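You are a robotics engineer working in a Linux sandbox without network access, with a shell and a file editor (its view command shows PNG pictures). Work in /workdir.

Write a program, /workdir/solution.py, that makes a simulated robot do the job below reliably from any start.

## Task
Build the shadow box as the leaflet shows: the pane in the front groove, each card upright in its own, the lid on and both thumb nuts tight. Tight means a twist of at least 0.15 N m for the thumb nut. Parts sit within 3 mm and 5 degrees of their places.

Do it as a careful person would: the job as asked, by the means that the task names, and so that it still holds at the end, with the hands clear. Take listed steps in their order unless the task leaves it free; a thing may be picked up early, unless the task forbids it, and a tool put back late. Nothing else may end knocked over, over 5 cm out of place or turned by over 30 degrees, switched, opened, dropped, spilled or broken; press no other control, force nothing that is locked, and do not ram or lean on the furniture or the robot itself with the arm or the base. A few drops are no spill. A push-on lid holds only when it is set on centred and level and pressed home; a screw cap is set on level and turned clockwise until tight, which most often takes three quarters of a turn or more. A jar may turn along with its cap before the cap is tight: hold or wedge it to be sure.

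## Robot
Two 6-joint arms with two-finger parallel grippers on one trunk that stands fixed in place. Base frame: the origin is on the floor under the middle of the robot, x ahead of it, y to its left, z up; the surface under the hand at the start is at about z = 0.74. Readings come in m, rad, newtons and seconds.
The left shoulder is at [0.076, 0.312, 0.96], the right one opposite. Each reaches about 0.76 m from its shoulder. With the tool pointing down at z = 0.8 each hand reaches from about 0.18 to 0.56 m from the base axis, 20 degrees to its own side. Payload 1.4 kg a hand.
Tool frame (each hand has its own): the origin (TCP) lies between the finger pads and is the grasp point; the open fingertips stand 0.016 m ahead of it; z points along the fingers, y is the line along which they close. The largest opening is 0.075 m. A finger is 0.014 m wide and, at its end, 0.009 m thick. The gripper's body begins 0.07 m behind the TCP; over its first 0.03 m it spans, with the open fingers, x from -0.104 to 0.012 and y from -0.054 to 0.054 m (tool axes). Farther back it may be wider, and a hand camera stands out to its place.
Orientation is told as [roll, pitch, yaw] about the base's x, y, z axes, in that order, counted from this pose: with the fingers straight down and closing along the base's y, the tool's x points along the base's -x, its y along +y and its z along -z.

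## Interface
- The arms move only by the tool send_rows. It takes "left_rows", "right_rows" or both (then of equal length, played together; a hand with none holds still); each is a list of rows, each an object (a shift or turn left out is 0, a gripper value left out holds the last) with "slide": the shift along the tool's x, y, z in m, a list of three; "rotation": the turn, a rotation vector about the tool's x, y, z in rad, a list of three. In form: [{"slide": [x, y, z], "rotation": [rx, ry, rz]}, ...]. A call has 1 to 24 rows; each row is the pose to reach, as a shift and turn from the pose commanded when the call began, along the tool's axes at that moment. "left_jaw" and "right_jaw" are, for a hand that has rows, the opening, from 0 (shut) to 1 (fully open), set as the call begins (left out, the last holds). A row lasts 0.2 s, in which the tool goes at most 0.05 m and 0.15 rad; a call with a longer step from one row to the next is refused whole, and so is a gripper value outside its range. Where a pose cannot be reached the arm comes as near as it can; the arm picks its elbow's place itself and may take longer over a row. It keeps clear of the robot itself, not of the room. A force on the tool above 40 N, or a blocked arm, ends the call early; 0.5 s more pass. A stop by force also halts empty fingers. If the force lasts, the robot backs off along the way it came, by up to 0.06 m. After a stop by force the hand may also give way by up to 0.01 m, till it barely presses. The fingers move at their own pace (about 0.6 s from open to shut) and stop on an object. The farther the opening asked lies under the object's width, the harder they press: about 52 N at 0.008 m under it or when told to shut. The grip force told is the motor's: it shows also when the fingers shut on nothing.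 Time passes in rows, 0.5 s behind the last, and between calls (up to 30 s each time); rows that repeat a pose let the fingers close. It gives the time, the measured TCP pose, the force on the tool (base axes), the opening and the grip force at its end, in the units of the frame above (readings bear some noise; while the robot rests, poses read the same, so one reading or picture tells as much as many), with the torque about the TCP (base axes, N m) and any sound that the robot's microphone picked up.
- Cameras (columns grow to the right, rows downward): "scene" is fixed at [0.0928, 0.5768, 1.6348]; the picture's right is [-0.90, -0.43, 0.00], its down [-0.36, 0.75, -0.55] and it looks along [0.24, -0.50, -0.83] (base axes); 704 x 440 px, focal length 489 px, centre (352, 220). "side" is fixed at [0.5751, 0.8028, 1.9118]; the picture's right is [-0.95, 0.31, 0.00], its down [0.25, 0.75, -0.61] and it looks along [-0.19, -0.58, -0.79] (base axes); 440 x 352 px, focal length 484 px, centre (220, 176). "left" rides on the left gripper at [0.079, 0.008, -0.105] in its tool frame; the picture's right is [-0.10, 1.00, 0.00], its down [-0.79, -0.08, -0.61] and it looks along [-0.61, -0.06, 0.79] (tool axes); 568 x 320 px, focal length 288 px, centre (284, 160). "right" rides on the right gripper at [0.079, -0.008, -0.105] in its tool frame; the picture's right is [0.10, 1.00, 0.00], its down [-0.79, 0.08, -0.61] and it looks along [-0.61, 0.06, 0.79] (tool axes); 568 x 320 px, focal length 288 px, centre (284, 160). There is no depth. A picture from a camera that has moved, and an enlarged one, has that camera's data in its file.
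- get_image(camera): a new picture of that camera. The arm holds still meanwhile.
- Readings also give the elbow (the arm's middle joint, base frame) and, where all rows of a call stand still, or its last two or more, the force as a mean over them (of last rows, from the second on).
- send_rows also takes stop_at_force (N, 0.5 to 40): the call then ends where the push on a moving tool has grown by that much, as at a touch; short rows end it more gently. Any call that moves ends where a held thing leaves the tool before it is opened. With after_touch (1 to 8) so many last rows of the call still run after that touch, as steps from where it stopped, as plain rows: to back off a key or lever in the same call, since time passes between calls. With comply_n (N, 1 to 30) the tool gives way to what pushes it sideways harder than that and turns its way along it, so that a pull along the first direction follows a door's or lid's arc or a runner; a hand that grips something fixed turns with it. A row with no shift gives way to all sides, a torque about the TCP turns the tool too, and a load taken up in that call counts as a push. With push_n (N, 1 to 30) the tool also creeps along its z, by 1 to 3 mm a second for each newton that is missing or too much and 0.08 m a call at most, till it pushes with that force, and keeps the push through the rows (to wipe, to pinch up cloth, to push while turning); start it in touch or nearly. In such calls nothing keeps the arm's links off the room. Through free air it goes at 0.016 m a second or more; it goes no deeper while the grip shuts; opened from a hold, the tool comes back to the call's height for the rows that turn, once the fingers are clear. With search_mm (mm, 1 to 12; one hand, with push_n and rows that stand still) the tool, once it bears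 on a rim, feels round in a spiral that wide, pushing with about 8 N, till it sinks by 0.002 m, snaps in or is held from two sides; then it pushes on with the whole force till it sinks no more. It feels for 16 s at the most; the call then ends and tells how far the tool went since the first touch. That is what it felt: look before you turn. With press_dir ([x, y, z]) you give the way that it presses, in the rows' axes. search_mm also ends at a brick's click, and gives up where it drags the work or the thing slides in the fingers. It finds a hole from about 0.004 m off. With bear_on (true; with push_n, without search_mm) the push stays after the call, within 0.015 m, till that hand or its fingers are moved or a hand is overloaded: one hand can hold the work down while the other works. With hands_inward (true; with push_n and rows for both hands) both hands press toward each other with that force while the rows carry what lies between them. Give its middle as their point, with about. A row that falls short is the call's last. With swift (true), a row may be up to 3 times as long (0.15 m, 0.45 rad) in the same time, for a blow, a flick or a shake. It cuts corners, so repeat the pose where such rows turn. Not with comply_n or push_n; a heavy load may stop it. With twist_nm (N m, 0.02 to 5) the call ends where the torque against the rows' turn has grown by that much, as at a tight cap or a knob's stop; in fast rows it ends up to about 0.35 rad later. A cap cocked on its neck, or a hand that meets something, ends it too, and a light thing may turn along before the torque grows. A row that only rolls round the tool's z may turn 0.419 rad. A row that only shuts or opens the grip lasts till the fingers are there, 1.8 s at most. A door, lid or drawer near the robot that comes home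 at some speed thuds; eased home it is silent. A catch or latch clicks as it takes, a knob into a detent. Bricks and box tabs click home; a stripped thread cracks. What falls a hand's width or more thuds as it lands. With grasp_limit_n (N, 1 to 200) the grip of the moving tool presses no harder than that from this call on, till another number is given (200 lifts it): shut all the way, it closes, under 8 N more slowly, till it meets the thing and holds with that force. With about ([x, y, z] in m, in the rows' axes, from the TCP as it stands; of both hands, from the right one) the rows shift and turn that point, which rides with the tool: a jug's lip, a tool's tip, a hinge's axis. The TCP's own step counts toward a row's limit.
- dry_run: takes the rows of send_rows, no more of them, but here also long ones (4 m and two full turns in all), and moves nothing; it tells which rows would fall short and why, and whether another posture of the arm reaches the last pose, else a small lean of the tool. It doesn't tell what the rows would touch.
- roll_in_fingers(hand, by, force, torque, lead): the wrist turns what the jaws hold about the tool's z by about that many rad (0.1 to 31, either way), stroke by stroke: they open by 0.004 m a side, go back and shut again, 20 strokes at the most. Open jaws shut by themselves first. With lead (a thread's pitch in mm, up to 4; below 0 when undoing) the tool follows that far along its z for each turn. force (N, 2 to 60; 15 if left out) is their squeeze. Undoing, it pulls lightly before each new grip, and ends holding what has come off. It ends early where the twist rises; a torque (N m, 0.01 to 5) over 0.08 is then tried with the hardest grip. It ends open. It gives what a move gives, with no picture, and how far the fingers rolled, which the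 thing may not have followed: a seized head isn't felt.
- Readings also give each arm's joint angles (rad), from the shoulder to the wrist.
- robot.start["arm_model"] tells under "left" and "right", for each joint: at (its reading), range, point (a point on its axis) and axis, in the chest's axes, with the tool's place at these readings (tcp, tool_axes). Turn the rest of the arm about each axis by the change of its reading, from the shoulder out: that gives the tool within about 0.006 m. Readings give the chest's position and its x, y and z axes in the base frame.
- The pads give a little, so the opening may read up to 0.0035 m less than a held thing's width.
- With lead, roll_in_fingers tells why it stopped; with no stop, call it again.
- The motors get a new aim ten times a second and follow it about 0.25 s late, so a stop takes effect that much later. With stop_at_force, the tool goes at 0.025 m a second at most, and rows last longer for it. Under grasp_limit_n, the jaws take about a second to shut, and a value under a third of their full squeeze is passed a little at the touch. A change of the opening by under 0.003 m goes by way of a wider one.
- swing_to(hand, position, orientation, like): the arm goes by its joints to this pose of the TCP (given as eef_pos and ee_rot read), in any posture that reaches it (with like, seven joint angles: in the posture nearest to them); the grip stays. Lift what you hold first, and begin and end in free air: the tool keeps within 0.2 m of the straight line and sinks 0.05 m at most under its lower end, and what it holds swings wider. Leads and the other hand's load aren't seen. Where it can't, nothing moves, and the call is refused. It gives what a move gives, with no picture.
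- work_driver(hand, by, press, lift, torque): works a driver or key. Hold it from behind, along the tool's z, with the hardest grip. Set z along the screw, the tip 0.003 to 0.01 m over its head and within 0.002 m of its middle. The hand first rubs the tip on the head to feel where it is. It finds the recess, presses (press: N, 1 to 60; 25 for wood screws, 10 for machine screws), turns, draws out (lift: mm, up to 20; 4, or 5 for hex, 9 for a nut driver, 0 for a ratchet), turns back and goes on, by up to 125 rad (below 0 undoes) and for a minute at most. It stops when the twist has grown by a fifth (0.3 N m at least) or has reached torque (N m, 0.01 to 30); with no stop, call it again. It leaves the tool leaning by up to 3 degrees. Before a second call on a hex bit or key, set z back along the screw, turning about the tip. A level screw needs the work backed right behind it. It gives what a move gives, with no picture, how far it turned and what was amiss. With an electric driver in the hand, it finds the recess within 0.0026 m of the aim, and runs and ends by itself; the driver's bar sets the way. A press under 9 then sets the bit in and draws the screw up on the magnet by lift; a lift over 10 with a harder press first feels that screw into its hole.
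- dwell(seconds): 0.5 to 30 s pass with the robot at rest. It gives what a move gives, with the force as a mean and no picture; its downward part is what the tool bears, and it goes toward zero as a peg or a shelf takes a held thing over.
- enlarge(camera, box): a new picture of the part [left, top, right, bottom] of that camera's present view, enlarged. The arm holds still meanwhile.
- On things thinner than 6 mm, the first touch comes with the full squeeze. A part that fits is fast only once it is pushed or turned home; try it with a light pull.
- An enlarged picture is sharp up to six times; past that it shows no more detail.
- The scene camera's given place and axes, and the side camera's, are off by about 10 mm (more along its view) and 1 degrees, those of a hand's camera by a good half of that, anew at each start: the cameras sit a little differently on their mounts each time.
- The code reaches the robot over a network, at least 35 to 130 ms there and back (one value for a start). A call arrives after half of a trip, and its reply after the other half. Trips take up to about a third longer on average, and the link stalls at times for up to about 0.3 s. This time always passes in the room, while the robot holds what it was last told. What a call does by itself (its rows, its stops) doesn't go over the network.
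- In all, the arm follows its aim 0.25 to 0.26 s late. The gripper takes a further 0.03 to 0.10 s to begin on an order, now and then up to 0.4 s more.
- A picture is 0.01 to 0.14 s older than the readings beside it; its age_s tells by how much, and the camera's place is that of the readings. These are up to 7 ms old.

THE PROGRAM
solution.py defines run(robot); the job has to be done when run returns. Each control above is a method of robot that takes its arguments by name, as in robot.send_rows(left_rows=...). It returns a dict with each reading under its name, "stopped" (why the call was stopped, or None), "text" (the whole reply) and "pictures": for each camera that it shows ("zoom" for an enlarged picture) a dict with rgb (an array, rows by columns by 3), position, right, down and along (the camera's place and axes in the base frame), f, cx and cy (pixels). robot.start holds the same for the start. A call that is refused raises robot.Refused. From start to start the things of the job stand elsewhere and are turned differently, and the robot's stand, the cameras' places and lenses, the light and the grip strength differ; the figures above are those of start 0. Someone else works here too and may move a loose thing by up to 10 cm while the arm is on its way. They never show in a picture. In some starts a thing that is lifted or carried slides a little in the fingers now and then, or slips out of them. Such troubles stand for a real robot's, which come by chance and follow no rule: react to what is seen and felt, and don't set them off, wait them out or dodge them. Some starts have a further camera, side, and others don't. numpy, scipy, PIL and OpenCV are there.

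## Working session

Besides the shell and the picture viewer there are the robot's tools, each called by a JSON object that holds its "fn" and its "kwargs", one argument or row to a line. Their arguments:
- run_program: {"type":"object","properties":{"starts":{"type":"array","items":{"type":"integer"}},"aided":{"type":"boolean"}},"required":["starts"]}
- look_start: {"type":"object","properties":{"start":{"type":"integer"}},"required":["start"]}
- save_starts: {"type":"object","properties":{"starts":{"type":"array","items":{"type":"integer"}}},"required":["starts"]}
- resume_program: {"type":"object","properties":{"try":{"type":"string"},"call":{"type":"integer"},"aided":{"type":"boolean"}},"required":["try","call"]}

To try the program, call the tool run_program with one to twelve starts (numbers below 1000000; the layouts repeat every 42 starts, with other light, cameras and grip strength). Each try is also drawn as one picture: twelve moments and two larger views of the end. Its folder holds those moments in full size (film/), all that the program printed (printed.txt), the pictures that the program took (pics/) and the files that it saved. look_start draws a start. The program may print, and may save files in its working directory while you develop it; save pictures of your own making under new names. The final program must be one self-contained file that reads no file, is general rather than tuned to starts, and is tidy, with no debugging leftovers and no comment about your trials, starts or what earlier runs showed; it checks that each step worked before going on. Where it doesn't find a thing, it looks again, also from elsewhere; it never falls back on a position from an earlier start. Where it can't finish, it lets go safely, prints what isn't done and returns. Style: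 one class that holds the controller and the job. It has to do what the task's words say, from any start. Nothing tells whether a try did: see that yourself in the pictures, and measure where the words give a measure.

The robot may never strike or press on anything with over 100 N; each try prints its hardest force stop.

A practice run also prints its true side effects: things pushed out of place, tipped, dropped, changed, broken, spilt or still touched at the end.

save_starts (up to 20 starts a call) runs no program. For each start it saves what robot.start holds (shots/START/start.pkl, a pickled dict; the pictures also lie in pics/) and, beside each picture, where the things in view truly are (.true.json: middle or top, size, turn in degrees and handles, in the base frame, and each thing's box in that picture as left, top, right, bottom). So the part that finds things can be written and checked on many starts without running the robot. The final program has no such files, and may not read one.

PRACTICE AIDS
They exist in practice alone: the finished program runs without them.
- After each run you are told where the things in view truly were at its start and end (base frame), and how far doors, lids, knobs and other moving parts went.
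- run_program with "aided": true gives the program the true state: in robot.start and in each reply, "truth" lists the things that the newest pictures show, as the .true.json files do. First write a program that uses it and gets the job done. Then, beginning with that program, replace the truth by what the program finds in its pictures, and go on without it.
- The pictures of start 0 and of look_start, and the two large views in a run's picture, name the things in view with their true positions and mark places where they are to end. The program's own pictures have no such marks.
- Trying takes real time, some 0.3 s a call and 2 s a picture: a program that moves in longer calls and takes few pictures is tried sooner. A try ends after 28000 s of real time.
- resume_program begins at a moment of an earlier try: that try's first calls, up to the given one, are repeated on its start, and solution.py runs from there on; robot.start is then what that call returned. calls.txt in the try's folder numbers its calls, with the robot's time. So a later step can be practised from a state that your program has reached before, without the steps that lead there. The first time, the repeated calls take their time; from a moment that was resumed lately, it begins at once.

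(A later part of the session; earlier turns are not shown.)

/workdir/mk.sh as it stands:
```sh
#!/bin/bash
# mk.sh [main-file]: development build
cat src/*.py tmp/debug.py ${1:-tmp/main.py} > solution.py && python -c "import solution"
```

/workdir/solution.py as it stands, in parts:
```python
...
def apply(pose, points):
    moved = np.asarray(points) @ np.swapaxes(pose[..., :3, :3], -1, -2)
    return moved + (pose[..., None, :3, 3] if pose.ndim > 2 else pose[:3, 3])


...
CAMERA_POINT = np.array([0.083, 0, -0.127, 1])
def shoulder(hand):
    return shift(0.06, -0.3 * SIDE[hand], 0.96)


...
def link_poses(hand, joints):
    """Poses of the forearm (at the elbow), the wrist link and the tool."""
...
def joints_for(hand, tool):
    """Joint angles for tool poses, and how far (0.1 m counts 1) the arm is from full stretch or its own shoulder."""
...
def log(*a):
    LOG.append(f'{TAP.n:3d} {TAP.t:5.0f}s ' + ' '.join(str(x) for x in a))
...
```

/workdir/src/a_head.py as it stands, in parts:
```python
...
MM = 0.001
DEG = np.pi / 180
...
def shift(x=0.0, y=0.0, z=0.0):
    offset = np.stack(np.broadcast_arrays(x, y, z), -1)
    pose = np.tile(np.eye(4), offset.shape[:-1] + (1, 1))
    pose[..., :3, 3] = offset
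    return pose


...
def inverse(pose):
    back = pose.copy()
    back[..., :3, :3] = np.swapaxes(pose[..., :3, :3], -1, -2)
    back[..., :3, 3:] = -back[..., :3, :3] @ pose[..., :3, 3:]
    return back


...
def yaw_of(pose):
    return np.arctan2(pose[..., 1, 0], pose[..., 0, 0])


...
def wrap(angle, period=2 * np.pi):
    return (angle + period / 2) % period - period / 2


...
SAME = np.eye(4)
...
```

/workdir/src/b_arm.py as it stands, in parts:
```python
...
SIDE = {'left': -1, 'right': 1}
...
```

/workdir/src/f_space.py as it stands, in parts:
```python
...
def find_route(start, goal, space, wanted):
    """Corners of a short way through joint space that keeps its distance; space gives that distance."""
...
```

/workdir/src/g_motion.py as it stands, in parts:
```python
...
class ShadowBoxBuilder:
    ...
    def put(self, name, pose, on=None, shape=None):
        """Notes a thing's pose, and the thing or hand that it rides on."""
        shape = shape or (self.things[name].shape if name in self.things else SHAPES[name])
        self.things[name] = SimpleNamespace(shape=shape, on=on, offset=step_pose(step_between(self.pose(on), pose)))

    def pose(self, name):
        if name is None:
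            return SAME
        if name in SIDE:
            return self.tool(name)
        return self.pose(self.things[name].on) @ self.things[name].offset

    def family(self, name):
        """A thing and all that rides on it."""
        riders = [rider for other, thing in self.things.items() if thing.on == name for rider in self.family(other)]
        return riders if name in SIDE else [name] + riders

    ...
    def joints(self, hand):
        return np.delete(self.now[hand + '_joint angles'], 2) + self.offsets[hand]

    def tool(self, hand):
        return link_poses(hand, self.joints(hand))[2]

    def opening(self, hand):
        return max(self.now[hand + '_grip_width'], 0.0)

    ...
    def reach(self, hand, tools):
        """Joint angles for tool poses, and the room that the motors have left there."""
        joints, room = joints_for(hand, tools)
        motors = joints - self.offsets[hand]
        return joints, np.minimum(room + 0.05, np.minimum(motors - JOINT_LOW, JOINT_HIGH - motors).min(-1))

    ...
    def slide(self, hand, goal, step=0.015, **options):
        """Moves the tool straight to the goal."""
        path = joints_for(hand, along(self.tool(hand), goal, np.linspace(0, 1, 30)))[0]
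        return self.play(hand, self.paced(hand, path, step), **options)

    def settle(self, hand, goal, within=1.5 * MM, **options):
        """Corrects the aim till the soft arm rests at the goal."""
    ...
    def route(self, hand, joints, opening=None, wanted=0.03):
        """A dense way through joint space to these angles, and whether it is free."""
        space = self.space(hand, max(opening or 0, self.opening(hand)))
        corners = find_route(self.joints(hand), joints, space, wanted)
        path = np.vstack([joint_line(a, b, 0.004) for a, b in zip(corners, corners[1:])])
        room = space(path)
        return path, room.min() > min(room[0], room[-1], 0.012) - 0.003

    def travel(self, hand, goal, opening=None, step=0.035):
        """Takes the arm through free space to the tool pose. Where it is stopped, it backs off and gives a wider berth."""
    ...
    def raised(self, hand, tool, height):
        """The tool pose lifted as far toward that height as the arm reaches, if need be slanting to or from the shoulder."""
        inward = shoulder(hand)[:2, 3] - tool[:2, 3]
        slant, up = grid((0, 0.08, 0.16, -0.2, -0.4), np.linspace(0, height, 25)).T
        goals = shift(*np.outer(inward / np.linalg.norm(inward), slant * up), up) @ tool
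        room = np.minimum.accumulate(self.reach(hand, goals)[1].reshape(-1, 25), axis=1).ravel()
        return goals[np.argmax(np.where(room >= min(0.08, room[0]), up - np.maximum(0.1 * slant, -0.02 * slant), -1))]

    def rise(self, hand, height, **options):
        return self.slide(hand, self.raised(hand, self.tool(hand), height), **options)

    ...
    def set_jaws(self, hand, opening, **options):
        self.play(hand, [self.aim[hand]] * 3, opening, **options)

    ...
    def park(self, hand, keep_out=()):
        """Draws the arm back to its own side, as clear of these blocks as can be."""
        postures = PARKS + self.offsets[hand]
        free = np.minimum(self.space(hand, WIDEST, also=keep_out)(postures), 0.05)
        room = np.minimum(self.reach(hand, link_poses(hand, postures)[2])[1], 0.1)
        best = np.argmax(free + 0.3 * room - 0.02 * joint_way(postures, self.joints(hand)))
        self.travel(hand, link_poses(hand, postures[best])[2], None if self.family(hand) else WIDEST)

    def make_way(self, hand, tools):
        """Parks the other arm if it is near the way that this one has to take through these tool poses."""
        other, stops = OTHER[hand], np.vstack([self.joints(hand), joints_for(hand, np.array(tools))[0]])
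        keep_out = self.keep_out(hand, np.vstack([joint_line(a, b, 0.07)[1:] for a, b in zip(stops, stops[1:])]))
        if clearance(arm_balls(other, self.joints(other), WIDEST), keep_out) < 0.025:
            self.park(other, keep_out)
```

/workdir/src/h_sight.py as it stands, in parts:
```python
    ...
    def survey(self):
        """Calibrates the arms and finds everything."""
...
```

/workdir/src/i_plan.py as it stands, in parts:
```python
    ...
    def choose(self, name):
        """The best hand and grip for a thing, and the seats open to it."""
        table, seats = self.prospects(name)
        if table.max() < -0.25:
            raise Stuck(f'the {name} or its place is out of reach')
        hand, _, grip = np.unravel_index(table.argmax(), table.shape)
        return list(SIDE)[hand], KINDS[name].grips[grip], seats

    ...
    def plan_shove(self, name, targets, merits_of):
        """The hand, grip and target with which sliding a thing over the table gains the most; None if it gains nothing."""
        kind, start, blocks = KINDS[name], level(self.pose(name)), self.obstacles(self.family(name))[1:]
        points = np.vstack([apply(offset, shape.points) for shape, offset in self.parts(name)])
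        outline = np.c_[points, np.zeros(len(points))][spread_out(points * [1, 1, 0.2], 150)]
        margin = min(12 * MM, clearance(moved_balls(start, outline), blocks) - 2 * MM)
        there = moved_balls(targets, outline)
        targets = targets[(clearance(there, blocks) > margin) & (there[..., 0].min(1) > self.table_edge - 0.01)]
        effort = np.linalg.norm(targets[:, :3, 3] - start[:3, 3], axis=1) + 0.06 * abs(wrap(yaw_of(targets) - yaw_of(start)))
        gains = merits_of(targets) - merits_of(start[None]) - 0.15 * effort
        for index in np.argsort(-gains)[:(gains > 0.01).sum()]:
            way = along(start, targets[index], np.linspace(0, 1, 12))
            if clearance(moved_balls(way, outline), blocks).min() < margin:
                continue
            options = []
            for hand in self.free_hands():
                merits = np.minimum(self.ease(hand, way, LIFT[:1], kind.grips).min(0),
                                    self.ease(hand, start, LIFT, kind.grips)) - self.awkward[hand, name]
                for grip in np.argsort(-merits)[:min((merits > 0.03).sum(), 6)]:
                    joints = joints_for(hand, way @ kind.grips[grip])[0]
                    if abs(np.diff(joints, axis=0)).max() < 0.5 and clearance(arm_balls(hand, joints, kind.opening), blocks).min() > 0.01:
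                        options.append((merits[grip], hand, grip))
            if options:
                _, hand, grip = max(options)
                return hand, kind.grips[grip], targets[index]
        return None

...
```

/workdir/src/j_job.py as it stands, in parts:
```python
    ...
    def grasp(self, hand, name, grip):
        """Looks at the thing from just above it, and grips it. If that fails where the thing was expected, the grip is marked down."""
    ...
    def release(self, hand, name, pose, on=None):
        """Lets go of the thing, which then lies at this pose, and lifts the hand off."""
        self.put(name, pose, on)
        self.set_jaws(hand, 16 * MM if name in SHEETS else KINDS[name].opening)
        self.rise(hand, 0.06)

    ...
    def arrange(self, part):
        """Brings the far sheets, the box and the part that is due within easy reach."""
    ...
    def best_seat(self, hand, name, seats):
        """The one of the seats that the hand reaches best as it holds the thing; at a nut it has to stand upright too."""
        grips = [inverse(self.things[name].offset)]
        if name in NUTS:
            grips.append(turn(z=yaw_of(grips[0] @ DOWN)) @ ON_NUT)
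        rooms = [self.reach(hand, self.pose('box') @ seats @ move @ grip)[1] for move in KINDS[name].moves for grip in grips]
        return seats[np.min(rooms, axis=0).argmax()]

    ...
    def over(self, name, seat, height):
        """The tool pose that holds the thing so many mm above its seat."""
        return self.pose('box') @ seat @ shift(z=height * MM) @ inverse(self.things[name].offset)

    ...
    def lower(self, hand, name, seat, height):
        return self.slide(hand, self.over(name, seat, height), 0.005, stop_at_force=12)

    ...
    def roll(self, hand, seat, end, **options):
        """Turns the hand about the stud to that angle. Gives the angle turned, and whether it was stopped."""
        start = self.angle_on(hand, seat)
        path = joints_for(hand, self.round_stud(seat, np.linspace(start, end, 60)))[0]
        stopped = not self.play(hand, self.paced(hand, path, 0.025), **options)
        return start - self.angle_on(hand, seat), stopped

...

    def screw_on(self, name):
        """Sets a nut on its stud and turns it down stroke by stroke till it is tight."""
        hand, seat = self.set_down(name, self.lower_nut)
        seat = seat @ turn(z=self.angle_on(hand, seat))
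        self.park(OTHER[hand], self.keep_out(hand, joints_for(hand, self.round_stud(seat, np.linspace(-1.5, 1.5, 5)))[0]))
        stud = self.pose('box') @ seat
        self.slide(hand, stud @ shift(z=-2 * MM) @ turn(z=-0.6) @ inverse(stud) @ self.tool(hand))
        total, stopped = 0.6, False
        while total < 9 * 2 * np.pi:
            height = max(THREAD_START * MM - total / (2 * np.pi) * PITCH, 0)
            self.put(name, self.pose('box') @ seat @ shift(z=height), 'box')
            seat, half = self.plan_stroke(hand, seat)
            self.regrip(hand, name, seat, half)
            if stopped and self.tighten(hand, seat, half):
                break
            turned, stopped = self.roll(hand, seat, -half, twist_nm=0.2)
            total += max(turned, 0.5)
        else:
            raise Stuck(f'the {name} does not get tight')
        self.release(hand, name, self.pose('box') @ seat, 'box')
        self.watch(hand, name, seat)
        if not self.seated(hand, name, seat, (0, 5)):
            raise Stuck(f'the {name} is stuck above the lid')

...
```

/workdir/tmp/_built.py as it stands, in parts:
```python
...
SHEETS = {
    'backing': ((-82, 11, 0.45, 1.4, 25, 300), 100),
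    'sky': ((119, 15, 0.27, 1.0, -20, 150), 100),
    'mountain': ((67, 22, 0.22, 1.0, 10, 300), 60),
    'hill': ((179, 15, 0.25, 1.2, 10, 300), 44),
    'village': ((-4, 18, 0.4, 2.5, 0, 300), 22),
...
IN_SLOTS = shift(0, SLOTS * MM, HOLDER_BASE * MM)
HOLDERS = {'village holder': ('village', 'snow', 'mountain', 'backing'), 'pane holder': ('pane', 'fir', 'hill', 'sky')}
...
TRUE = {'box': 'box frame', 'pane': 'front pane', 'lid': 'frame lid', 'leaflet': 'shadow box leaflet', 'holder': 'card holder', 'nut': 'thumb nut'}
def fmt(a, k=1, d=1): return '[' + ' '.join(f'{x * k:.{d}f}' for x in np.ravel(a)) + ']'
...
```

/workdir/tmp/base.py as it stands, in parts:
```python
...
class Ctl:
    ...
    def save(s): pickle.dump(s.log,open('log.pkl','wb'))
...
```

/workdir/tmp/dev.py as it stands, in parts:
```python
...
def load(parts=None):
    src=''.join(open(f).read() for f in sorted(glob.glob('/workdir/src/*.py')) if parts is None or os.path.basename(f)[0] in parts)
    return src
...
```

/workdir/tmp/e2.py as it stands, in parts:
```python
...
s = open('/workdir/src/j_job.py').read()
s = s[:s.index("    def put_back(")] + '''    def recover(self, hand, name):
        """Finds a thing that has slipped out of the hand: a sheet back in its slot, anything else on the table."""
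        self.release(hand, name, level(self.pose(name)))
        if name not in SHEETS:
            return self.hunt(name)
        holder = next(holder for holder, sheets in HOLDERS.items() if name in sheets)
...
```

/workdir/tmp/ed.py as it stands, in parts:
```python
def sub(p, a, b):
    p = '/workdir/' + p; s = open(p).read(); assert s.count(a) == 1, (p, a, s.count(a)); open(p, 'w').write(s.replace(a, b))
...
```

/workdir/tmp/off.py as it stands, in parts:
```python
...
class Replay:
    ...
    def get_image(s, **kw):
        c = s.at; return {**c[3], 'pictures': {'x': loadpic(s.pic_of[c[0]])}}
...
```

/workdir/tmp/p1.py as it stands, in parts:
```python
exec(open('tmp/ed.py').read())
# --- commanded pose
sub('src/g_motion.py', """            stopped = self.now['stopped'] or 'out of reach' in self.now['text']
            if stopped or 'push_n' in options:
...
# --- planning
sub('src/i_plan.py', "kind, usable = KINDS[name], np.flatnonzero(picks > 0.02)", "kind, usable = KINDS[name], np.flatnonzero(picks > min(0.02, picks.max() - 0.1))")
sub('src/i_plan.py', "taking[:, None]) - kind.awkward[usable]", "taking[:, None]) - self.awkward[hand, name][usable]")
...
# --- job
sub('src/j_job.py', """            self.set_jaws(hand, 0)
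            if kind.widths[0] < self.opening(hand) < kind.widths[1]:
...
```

```bash
cd /workdir && awk '$1>=460 && $1<=530' runs/041_start336/log.txt | cut -c1-175 | grep -v "find\|slide" | head -50; echo ...; awk '$1>=530' runs/041_start336/log.txt | grep " roll \|regrip" | cut -c1-175 | awk 'NR%8<2' | head -40
```

```text
461   828s     travel r [0.379 -0.113 0.978] left [2.0 -1.4 -1.1] room 0.43 free 77 w 74.8
464   828s   INSPECT first nut [0.2 0.0 0.0] true [0.7 0.4 0.0] yaw -160.0 tilt 0 box [0.432, 0.031] 92.0
464   828s ==  before second nut real 1625s cpu 248s
464   828s GRASP second nut right [0 0 19] tilt -0
465   834s     travel r [0.301 -0.287 0.814] left [2.0 -0.8 -0.7] room 0.45 free 32 w 44.0
469   839s   grasped True w 24.7
471   844s     travel l [0.302 0.230 1.301] left [-2.8 -1.6 -1.2] room 0.14 free 100 w 74.8
473   852s     travel r [0.435 -0.057 0.931] left [-0.5 -0.9 -0.6] room 0.10 free 34 w 24.7
474   857s     travel l [0.358 0.152 1.002] left [2.0 0.4 0.3] room 0.43 free 35 w 74.8
477   858s   ALIGN True [0.9 -2.6 41.9][0.6 0.7 -0.8] mid believed [1.0 -2.6 41.9] true [0.5 -2.6 41.0] tilt 1
484   864s   ALIGN True [-0.3 -2.4 12.9][0.0 -0.2 0.3] mid believed [-0.3 -2.4 12.9] true [-0.9 -2.9 12.0] tilt 1
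491   871s   ALIGN True [-0.4 0.2 11.5][-0.4 0.2 0.2] mid believed [-0.4 0.3 11.5] true [-1.0 0.7 12.0] tilt 0
494   874s   ALIGN True [0.0 0.0 6.4][-0.2 0.2 0.1] mid believed [0.0 0.1 6.4] true [0.7 -0.4 6.0] tilt 0
495   879s     travel l [0.373 0.212 1.131] left [1.5 2.0 2.0] room 0.54 free 99 w 74.8
501   889s   regrip [-0.8 0.7 0.2][0.2 -0.2 0.2] w 22.9 true [0.1 0.8 6.0] yaw 176.0 tilt 0 box [0.433, 0.031] 92.0
502   892s   roll 1.53 False w 23.1 F [-4.8 -3.5 -1.1] T [0.03 0.06 0.05]
507   900s   regrip [0.4 1.6 0.9][-0.3 -0.0 0.2] w 23.2 true [0.2 0.8 6.0] yaw 84.0 tilt 0 box [0.433, 0.031] 92.0
508   903s   roll 1.44 False w 23.2 F [1.6 0.4 1.5] T [0.01 0.02 0.08]
515   913s   regrip [-0.1 1.2 -0.1][-0.3 -0.1 0.1] w 23.6 true [0.3 1.2 5.0] yaw -1.0 tilt 0 box [0.434, 0.031] 93.0
516   916s   roll 1.39 False w 23.1 F [-5.9 -4.4 0.6] T [0.08 -0.17 0.07]
521   924s   regrip [-0.5 0.0 -0.6][0.0 -0.0 0.2] w 24.2 true [0.3 1.2 5.0] yaw -87.0 tilt 0 box [0.434, 0.031] 93.0
522   926s   roll 1.34 False w 24.1 F [-0.4 -0.7 0.5] T [0.10 0.21 0.04]
529   935s   regrip [0.4 0.8 0.5][-0.3 0.1 0.0] w 24.8 true [-0.0 0.2 5.0] yaw -165.0 tilt 0 box [0.434, 0.031] 93.0
530   938s   roll 1.33 False w 24.8 F [-0.3 -0.7 0.4] T [0.02 0.30 0.00]
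...
530   938s   roll 1.33 False w 24.8 F [-0.3 -0.7 0.4] T [0.02 0.30 0.00]
561   982s   regrip [0.5 1.8 -0.4][-0.2 0.0 0.2] w 24.7 true [0.7 0.1 4.0] yaw -78.0 tilt 0 box [0.438, 0.029] 96.0
562   985s   roll 1.04 False w 24.7 F [-5.5 -5.5 -0.4] T [0.12 -0.17 0.02]
588  1024s   regrip [1.2 0.7 0.3][-0.3 0.2 -0.1] w 24.1 true [0.3 0.0 3.0] yaw 21.0 tilt 0 box [0.441, 0.028] 98.0
589  1026s   roll 0.95 False w 24.0 F [-5.1 -5.4 -0.6] T [0.00 -0.17 0.02]
614  1062s   regrip [0.2 1.5 -0.1][-0.3 0.1 -0.0] w 22.9 true [-0.2 -0.4 3.0] yaw 171.0 tilt 0 box [0.444, 0.028] 99.0
615  1064s   roll 0.85 False w 22.9 F [2.3 3.8 2.3] T [-0.04 0.02 -0.01]
638  1096s   regrip [0.9 1.7 -0.6][-0.1 0.1 0.4] w 22.9 true [0.6 -0.1 2.0] yaw -10.0 tilt 0 box [0.446, 0.027] 101.0
639  1098s   roll 0.69 False w 22.9 F [-5.5 -5.5 0.1] T [0.18 -0.22 0.06]
667  1135s   regrip [-0.1 1.4 0.2][-0.4 0.0 0.1] w 22.8 true [-0.8 0.1 2.0] yaw 175.0 tilt 0 box [0.448, 0.027] 102.0
668  1136s   roll 0.74 False w 22.8 F [-3.7 -3.0 -1.1] T [0.17 -0.37 0.00]
695  1171s   regrip [0.2 0.0 1.1][0.0 0.0 0.0] w 24.3 true [-0.0 0.0 1.0] yaw 15.0 tilt 0 box [0.45, 0.026] 103.0
696  1173s   roll 0.60 False w 24.3 F [-4.1 -4.1 -0.6] T [0.01 -0.14 0.02]
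721  1204s   regrip [0.7 0.2 -1.4][-0.1 0.1 -0.2] w 23.6 true [-0.7 0.2 1.0] yaw -109.0 tilt 0 box [0.453, 0.026] 105.0
722  1205s   roll 0.50 False w 22.7 F [-2.8 -1.5 0.4] T [0.17 0.05 0.04]
747  1236s   regrip [1.3 0.4 -0.8][-0.2 0.3 0.2] w 24.7 true [-0.0 0.1 1.0] yaw 140.0 tilt 0 box [0.455, 0.026] 106.0
748  1238s   roll 0.44 False w 24.7 F [-4.5 -4.9 0.2] T [0.06 0.16 0.08]
771  1266s   regrip [0.3 0.6 0.9][-0.3 0.3 -0.1] w 24.3 true [-0.1 -0.8 0.0] yaw 49.0 tilt 0 box [0.457, 0.026] 107.0
772  1268s   roll 0.40 False w 24.3 F [-4.9 -6.0 0.1] T [0.12 -0.24 0.09]
795  1296s   regrip [-0.3 0.7 0.3][0.0 0.4 0.5] w 24.3 true [-0.2 0.3 0.0] yaw -29.0 tilt 0 box [0.459, 0.026] 109.0
796  1297s   roll 0.28 False w 24.3 F [-5.1 -4.1 0.5] T [0.18 -0.28 0.01]
822  1326s   regrip [0.9 0.8 -1.6][-0.2 0.1 0.3] w 24.8 true [-0.3 0.8 0.0] yaw -85.0 tilt 0 box [0.46, 0.026] 110.0
823  1326s   roll 0.24 False w 24.8 F [-5.9 -3.4 0.9] T [0.19 -0.29 0.06]
846  1352s   regrip [0.5 0.8 1.2][-0.1 0.0 0.4] w 23.8 true [0.3 0.7 0.0] yaw -139.0 tilt 0 box [0.462, 0.026] 111.0
847  1354s   roll 0.17 True w 23.8 F [-1.0 -1.3 -0.3] T [0.18 -0.23 0.09]
```

```bash
cd /workdir && awk '$1>=378 && $1<=400' runs/041_start350/log.txt | cut -c1-260 | head -40; python - <<'E'
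import pickle,numpy as np
np.set_printoptions(precision=3,suppress=True,linewidth=170)
import solution
st,calls=pickle.load(open('runs/041_start350/dump.pkl','rb'))[:2]
for c in calls:
    if 376<=c[0]<=397 and 'right_eef_pos' in c[3]:
        print(c[0],c[1],c[2].get('right_rows'),np.array(c[3]['right_eef_pos']),np.array(c[3]['right_joint angles']),np.array(c[3]['left_eef_pos']))
E
```

```text
378   634s     slide l [0.0 0.0 47.5] left [0.2 -0.2 1.2][0.0 0.0 -0.1] F [-1.6 2.0 -1.4] w 44.1
380   634s   find box [379] share 0.73 n 449 [-1.3 -1.0 0.1][-0.6 1.0 -0.5] 0.7s
380   634s   find box [380] share 0.54 n 232 [0.7 -0.6 -0.5][-0.2 0.1 -0.1] 0.7s
380   634s   find lid [380, 379] share 0.66 n 498 [0.0 -0.1 -0.0][0.0 0.0 -0.0] 0.3s
380   634s   find lid [380, 379] share 0.66 n 498 [0.0 -0.1 -0.0][0.0 0.0 -0.0] 0.3s
380   634s   INSPECT lid [0.1 -0.1 0.0] true [1.0 1.0 0.0] yaw 179.0 tilt 0 box [0.318, -0.029] 179.0
380   634s ==  before first nut real 1486s cpu 257s
380   634s GRASP first nut right [-0 -0 20] tilt -0
381   640s     travel l [0.308 0.241 1.298] left [-1.0 1.1 -0.2] room 0.14 free 100 w 74.9
382   641s   ! send_rows | right hand out of reach, approached as far as the arm can: row 2 (row 2: the arm would meet the robot's body; short by 0.007 m and 0.035 rad)
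382   641s REFUSED it found no way there; nothing moved
384   643s   ! send_rows | right hand out of reach, approached as far as the arm can: row 1 (row 1: the arm would meet the robot's body; short by 0.017 m and 0.07 rad)
385   644s   ! swing_to | 
387   646s   ! send_rows | right hand out of reach, approached as far as the arm can: row 1 (row 1: the arm would meet the robot's body; short by 0.017 m and 0.07 rad)
388   646s   ! swing_to | 
389   647s TRAVEL FAILED r [0.253 -0.356 0.815] left [62.9 -213.9 -141.6] room 0.59 free 57 w 43.4
389   647s   grasped False w 43.4
389   647s GRASP first nut right [-0 -0 20] tilt -0
390   648s   ! send_rows | right hand out of reach, approached as far as the arm can: row 1 (row 1: the arm would meet the robot's body; short by 0.014 m and 0.07 rad)
391   649s   ! swing_to | 
393   651s   ! send_rows | right hand out of reach, approached as far as the arm can: row 1 (row 1: the arm would meet the robot's body; short by 0.019 m and 0.087 rad)
394   651s   ! swing_to | 
396   655s     travel r [0.253 -0.356 0.815] left [2.0 -1.4 1.0] room 0.54 free 44 w 43.4
397   655s   find first nut [397] share 0.47 n 43 [-2.3 4.0 1.0][0.0 0.1 -0.5] 0.1s
398   657s     slide r [-0.3 2.6 -29.0] left [-0.1 -1.2 0.1][-0.1 -0.5 0.3] F [0.7 -0.3 0.8] w 43.4
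399   659s     slide r [1.1 -0.5 -24.1] left [-0.6 -0.1 1.4][-0.1 -0.3 -0.1] F [-0.6 0.1 1.3] w 43.4
400   661s   grasped True w 23.0
376 send_rows None [ 0.167  -0.1312  0.9618] [ 1.157 -0.791  0.     2.484  0.806  1.904  0.623] [ 0.322  -0.0266  0.8913]
377 send_rows None [ 0.167  -0.1312  0.9618] [ 1.157 -0.791  0.     2.484  0.806  1.904  0.623] [ 0.3223 -0.0266  0.8913]
378 send_rows None [ 0.167  -0.1312  0.9619] [ 1.157 -0.791  0.     2.484  0.806  1.904  0.623] [ 0.3223 -0.026   0.94  ]
381 send_rows None [ 0.167  -0.1312  0.9619] [ 1.157 -0.791  0.     2.484  0.806  1.906  0.623] [0.3011 0.2373 1.2978]
382 send_rows 9 [ 0.2001 -0.1598  0.936 ] [ 0.949 -0.642  0.     2.485  0.784  1.864  0.386] [0.301  0.2374 1.298 ]
383 send_rows 2 [ 0.1856 -0.1469  0.9501] [ 1.025 -0.733  0.     2.487  0.796  1.855  0.471] [0.3009 0.2373 1.298 ]
384 send_rows 8 [ 0.1949 -0.1572  0.9431] [ 0.965 -0.696  0.     2.489  0.796  1.854  0.414] [0.3009 0.2374 1.2981]
385 swing_to None [ 0.195  -0.1572  0.9432] [ 0.965 -0.696  0.     2.489  0.796  1.855  0.414] [0.3009 0.2374 1.2981]
386 send_rows 1 [ 0.1856 -0.1491  0.9508] [ 1.023 -0.738  0.     2.487  0.805  1.861  0.466] [0.3009 0.2374 1.2981]
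387 send_rows 8 [ 0.1936 -0.1581  0.9452] [ 0.963 -0.709  0.     2.485  0.805  1.848  0.412] [0.3009 0.2374 1.2982]
388 swing_to None [ 0.1938 -0.1583  0.9452] [ 0.962 -0.709  0.     2.485  0.805  1.848  0.412] [0.3009 0.2374 1.2982]
389 send_rows 1 [ 0.1854 -0.1516  0.9504] [ 1.014 -0.742  0.     2.487  0.812  1.857  0.459] [0.3009 0.2374 1.2982]
390 send_rows 9 [ 0.19   -0.1567  0.9461] [ 0.988 -0.719  0.     2.489  0.81   1.859  0.426] [0.3008 0.2374 1.2982]
391 swing_to None [ 0.1902 -0.1569  0.946 ] [ 0.986 -0.719  0.     2.489  0.81   1.859  0.426] [0.3008 0.2374 1.2982]
392 send_rows 1 [ 0.185  -0.152   0.9503] [ 1.023 -0.749  0.     2.491  0.813  1.866  0.466] [0.3008 0.2374 1.2983]
393 send_rows 9 [ 0.1885 -0.1562  0.9477] [ 0.995 -0.733  0.     2.491  0.813  1.861  0.438] [0.3008 0.2374 1.2983]
394 swing_to None [ 0.1884 -0.1561  0.9477] [ 0.997 -0.735  0.     2.489  0.813  1.861  0.438] [0.3008 0.2374 1.2983]
395 send_rows 1 [ 0.1853 -0.1526  0.9517] [ 1.021 -0.752  0.     2.487  0.819  1.866  0.466] [0.3008 0.2374 1.2983]
396 send_rows 10 [ 0.2396 -0.3548  0.8135] [-0.077  0.033  0.     2.525  0.635  1.574 -1.145] [0.3008 0.2375 1.2983]
```

```bash
cd /workdir && grep -l "would meet" runs/04[01]_start*/log.txt; python - <<'E'
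import pickle,numpy as np,glob,re
np.set_printoptions(precision=3,suppress=True,linewidth=170)
import solution as S
st,calls=pickle.load(open('runs/041_start350/dump.pkl','rb'))[:2]
for c in calls:
    if c[0] in (381,382,383,384,387,390,393,395):
        q=np.delete(c[3]['right_joint angles'],2); e,w,t=S.link_poses('right',q)
        sh=S.shoulder('right')[:3,3]
        print(c[0],q,'room',S.joints_for('right',t)[1].round(2))
        print('   body corners',[ (S.apply(t,np.array(p))-sh) for p in ([-.104,-.054,-.085],[-.104,.054,-.085],[-.082,0,-.15])], 'tcp',t[:3,3],'cam',S.apply(t,S.CAMERA_POINT[:3]))
# drift of the box during screwing
for f in sorted(glob.glob('runs/04[01]_start*/log.txt')):
    segs=[];cur=None
    for l in open(f):
        if '==  before' in l: cur=[];segs.append(cur)
        m=re.search(r'regrip.*box \[(\S+), (\S+)\] (\S+)',l)
        if m: cur.append([float(x) for x in m.groups()])
    print(f[5:18],[ (len(s),(np.array(s[-1])-s[0]).round(3).tolist()) for s in segs if s])
E
```

```text
runs/041_start350/log.txt
381 [ 1.157 -0.791  2.484  0.806  1.906  0.623] room 0.11
   body corners [array([0.1616, 0.1162, 0.1257]), array([0.113 , 0.2115, 0.1404]), array([0.0871, 0.1329, 0.1681])] tcp [ 0.1674 -0.1313  0.9622] cam [ 0.0405 -0.2025  1.005 ]
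382 [ 0.949 -0.642  2.485  0.784  1.864  0.386] room -0.09
   body corners [array([0.1974, 0.1158, 0.1068]), array([0.1485, 0.2119, 0.1017]), array([0.1237, 0.1411, 0.1463])] tcp [ 0.2002 -0.1597  0.9361] cam [ 0.0748 -0.2203  0.9963]
383 [ 1.025 -0.733  2.487  0.796  1.855  0.471] room -0.04
   body corners [array([0.1811, 0.1149, 0.118 ]), array([0.1311, 0.2105, 0.123 ]), array([0.1066, 0.1348, 0.159 ])] tcp [ 0.1852 -0.1467  0.9501] cam [ 0.0598 -0.215   1.0013]
384 [ 0.965 -0.696  2.489  0.796  1.854  0.414] room -0.1
   body corners [array([0.1908, 0.1114, 0.1126]), array([0.142 , 0.2078, 0.1119]), array([0.1168, 0.1348, 0.1527])] tcp [ 0.1946 -0.1574  0.9429] cam [ 0.0686 -0.2207  0.9988]
387 [ 0.963 -0.709  2.485  0.805  1.848  0.412] room -0.1
   body corners [array([0.1898, 0.11  , 0.1151]), array([0.1408, 0.2063, 0.1151]), array([0.1157, 0.1329, 0.1553])] tcp [ 0.1937 -0.1579  0.9455] cam [ 0.0678 -0.222   1.0008]
390 [ 0.988 -0.719  2.489  0.81   1.859  0.426] room -0.11
   body corners [array([0.186 , 0.1113, 0.1154]), array([0.1362, 0.2071, 0.1155]), array([0.1115, 0.1334, 0.1553])] tcp [ 0.1902 -0.1567  0.9457] cam [ 0.0646 -0.2219  1.0002]
393 [ 0.995 -0.733  2.491  0.813  1.861  0.438] room -0.11
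   body corners [array([0.1839, 0.1098, 0.1166]), array([0.1346, 0.2058, 0.1178]), array([0.1095, 0.1317, 0.1566])] tcp [ 0.1887 -0.1563  0.9472] cam [ 0.0627 -0.2218  1.0005]
395 [ 1.021 -0.752  2.487  0.819  1.866  0.466] room -0.08
   body corners [array([0.1795, 0.11  , 0.1201]), array([0.1301, 0.2059, 0.1236]), array([0.1049, 0.1308, 0.1603])] tcp [ 0.1849 -0.1527  0.9514] cam [ 0.0586 -0.2196  1.0024]
040_start294/ [(17, [0.001, 0.001, 1.0]), (19, [0.001, -0.002, 1.0])]
040_start296/ [(17, [0.0, 0.0, -1.0]), (17, [0.0, 0.001, 0.0])]
040_start297/ []
040_start301/ [(17, [0.0, 0.003, -2.0]), (18, [0.002, 0.0, 1.0])]
040_start304/ [(18, [-0.001, -0.002, -1.0]), (17, [-0.001, 0.001, 1.0])]
040_start305/ []
040_start306/ [(17, [-0.002, 0.001, 1.0]), (17, [-0.001, -0.002, -1.0])]
040_start308/ [(18, [-0.002, 0.001, 2.0]), (17, [-0.003, -0.002, -3.0])]
040_start316/ [(18, [0.001, 0.001, -1.0]), (17, [0.001, 0.0, 0.0])]
040_start319/ [(19, [0.001, -0.001, 1.0]), (17, [0.0, 0.0, -1.0])]
040_start320/ [(17, [-0.001, -0.002, -1.0]), (22, [0.0, 0.001, -1.0])]
040_start322/ [(18, [0.002, 0.002, 0.0]), (26, [0.005, -0.002, 3.0])]
041_start336/ [(17, [0.0, 0.001, 1.0]), (54, [0.029, -0.005, 19.0])]
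041_start338/ [(17, [-0.002, -0.002, -2.0]), (17, [-0.002, 0.002, 1.0])]
041_start339/ [(17, [0.0, 0.003, -1.0]), (49, [0.003, -0.001, 2.0])]
041_start341/ []
041_start343/ [(17, [0.001, -0.001, 0.0]), (17, [0.001, 0.001, -1.0])]
041_start345/ [(18, [-0.001, -0.001, -1.0]), (17, [-0.001, 0.002, 1.0])]
041_start347/ [(18, [0.004, 0.002, -2.0]), (28, [0.004, -0.002, 3.0])]
041_start350/ [(26, [0.002, -0.001, 0.0]), (17, [-0.002, 0.002, -1.0])]
041_start353/ [(17, [0.0, -0.001, 0.0]), (17, [-0.001, 0.001, 0.0])]
041_start357/ [(17, [0.0, 0.0, 0.0]), (17, [0.0, 0.001, 0.0])]
041_start364/ [(17, [0.003, 0.002, -1.0]), (29, [0.011, -0.005, 7.0])]
041_start366/ [(17, [-0.001, -0.001, -1.0]), (18, [-0.002, 0.001, 1.0])]
```

```bash
cd /workdir && cp -r src tmp/src_041 && python - <<'E'
exec(open('tmp/ed.py').read())
sub('src/g_motion.py','''        space = self.space(hand, max(opening or 0, self.opening(hand)))
        corners = find_route(self.joints(hand), joints, space, wanted)
''','''        free = self.space(hand, max(opening or 0, self.opening(hand)))

        def space(angles):
            return np.minimum(free(angles), 0.3 * self.reach(hand, link_poses(hand, angles)[2])[1])

        corners = find_route(self.joints(hand), joints, space, wanted)
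''')
sub('src/i_plan.py','''        gains = merits_of(targets) - merits_of(start[None]) - 0.15 * effort
''','''        gains = (merits_of(targets) - merits_of(start[None]) - 0.15 * effort) * (effort > 0.015)
''')
sub('src/j_job.py','''                break
            turned, stopped = self.roll(''','''                break
            self.draw_back(seat, stud)
            turned, stopped = self.roll(''')
sub('src/j_job.py','''    def screw_on(self, name):''','''    def draw_back(self, seat, stud):
        """Aims the next stroke a little toward the stud's first place, if the strokes have dragged the box from there."""
        drift = (stud - self.pose('box') @ seat)[:2, 3]
        length = np.linalg.norm(drift)
        if length > 4 * MM:
            self.put('box', shift(*drift / length * min(length - 4 * MM, 3 * MM)) @ self.pose('box'))

    def screw_on(self, name):''')
E
cat tmp/main.py; cat > tmp/m_drop.py <<'E'
def main(b):
    b.survey()
    rng = np.random.default_rng(int(abs(b.pose('box')[0, 3]) * 1e6))
    for name in SHEETS:
        try:
            b.arrange(name)
            hand, grip, seats = b.choose(name)
            if not b.grasp(hand, name, grip): continue
            h = rng.uniform(0.045, 0.1)
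            goal = shift(*rng.normal(0, 0.002, 2)) @ b.raised(hand, b.tool(hand), h)
            b.slide(hand, goal)
            holder = next(k for k, s in HOLDERS.items() if name in s); H = b.pose(holder)
            b.put(name, b.pose(name)); b.set_jaws(hand, 0.007); b.save('dropped'); b.set_jaws(hand, 0.028); b.rise(hand, 0.08)
            b.park(hand)
            r = TAP.get_image(camera='scene')
            t = [t for t in TAP.truth if t['name'] == TRUE.get(name, name + ' card')]
            if t:
                t = t[0]; rel = apply(inverse(H @ IN_SLOTS[HOLDERS[holder].index(name)]), t['centre'])
                log('DROP', name, f'h {h*1e3:.0f}', fmt(rel, 1e3, 0), 'yaw', round(wrap(t['yaw'] - yaw_of(H) / DEG, 180)), 'tilt', t['tilt'], t['foot_top_z'])
                if t['tilt'] < 4: b.put(name, H @ IN_SLOTS[HOLDERS[holder].index(name)], holder)
            b.done.append(name)
            if t and t['tilt'] < 4:
                # get it out of the way: drop it far off
                if b.grasp(hand, name, grip):
                    b.rise(hand, 0.13); seat = b.best_seat(hand, name, seats)
                    hover = b.raised(hand, b.over(name, seat, 122), 0.012); b.make_way(hand, [hover]); b.travel(hand, hover)
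                    b.settle(hand, b.over(name, seat, 105)); b.lower(hand, name, seat, 60); b.release(hand, name, b.pose('box') @ seat, 'box')
            else:
                del b.things[name]
        except Stuck as e:
            log('STUCK', e)
            for hand in SIDE:
                if b.family(hand): b.release(hand, b.family(hand)[0], SAME)
E
./mk.sh tmp/m_drop.py
```

```text
def main(b):
    b.build(); log('DONE', b.done)
```

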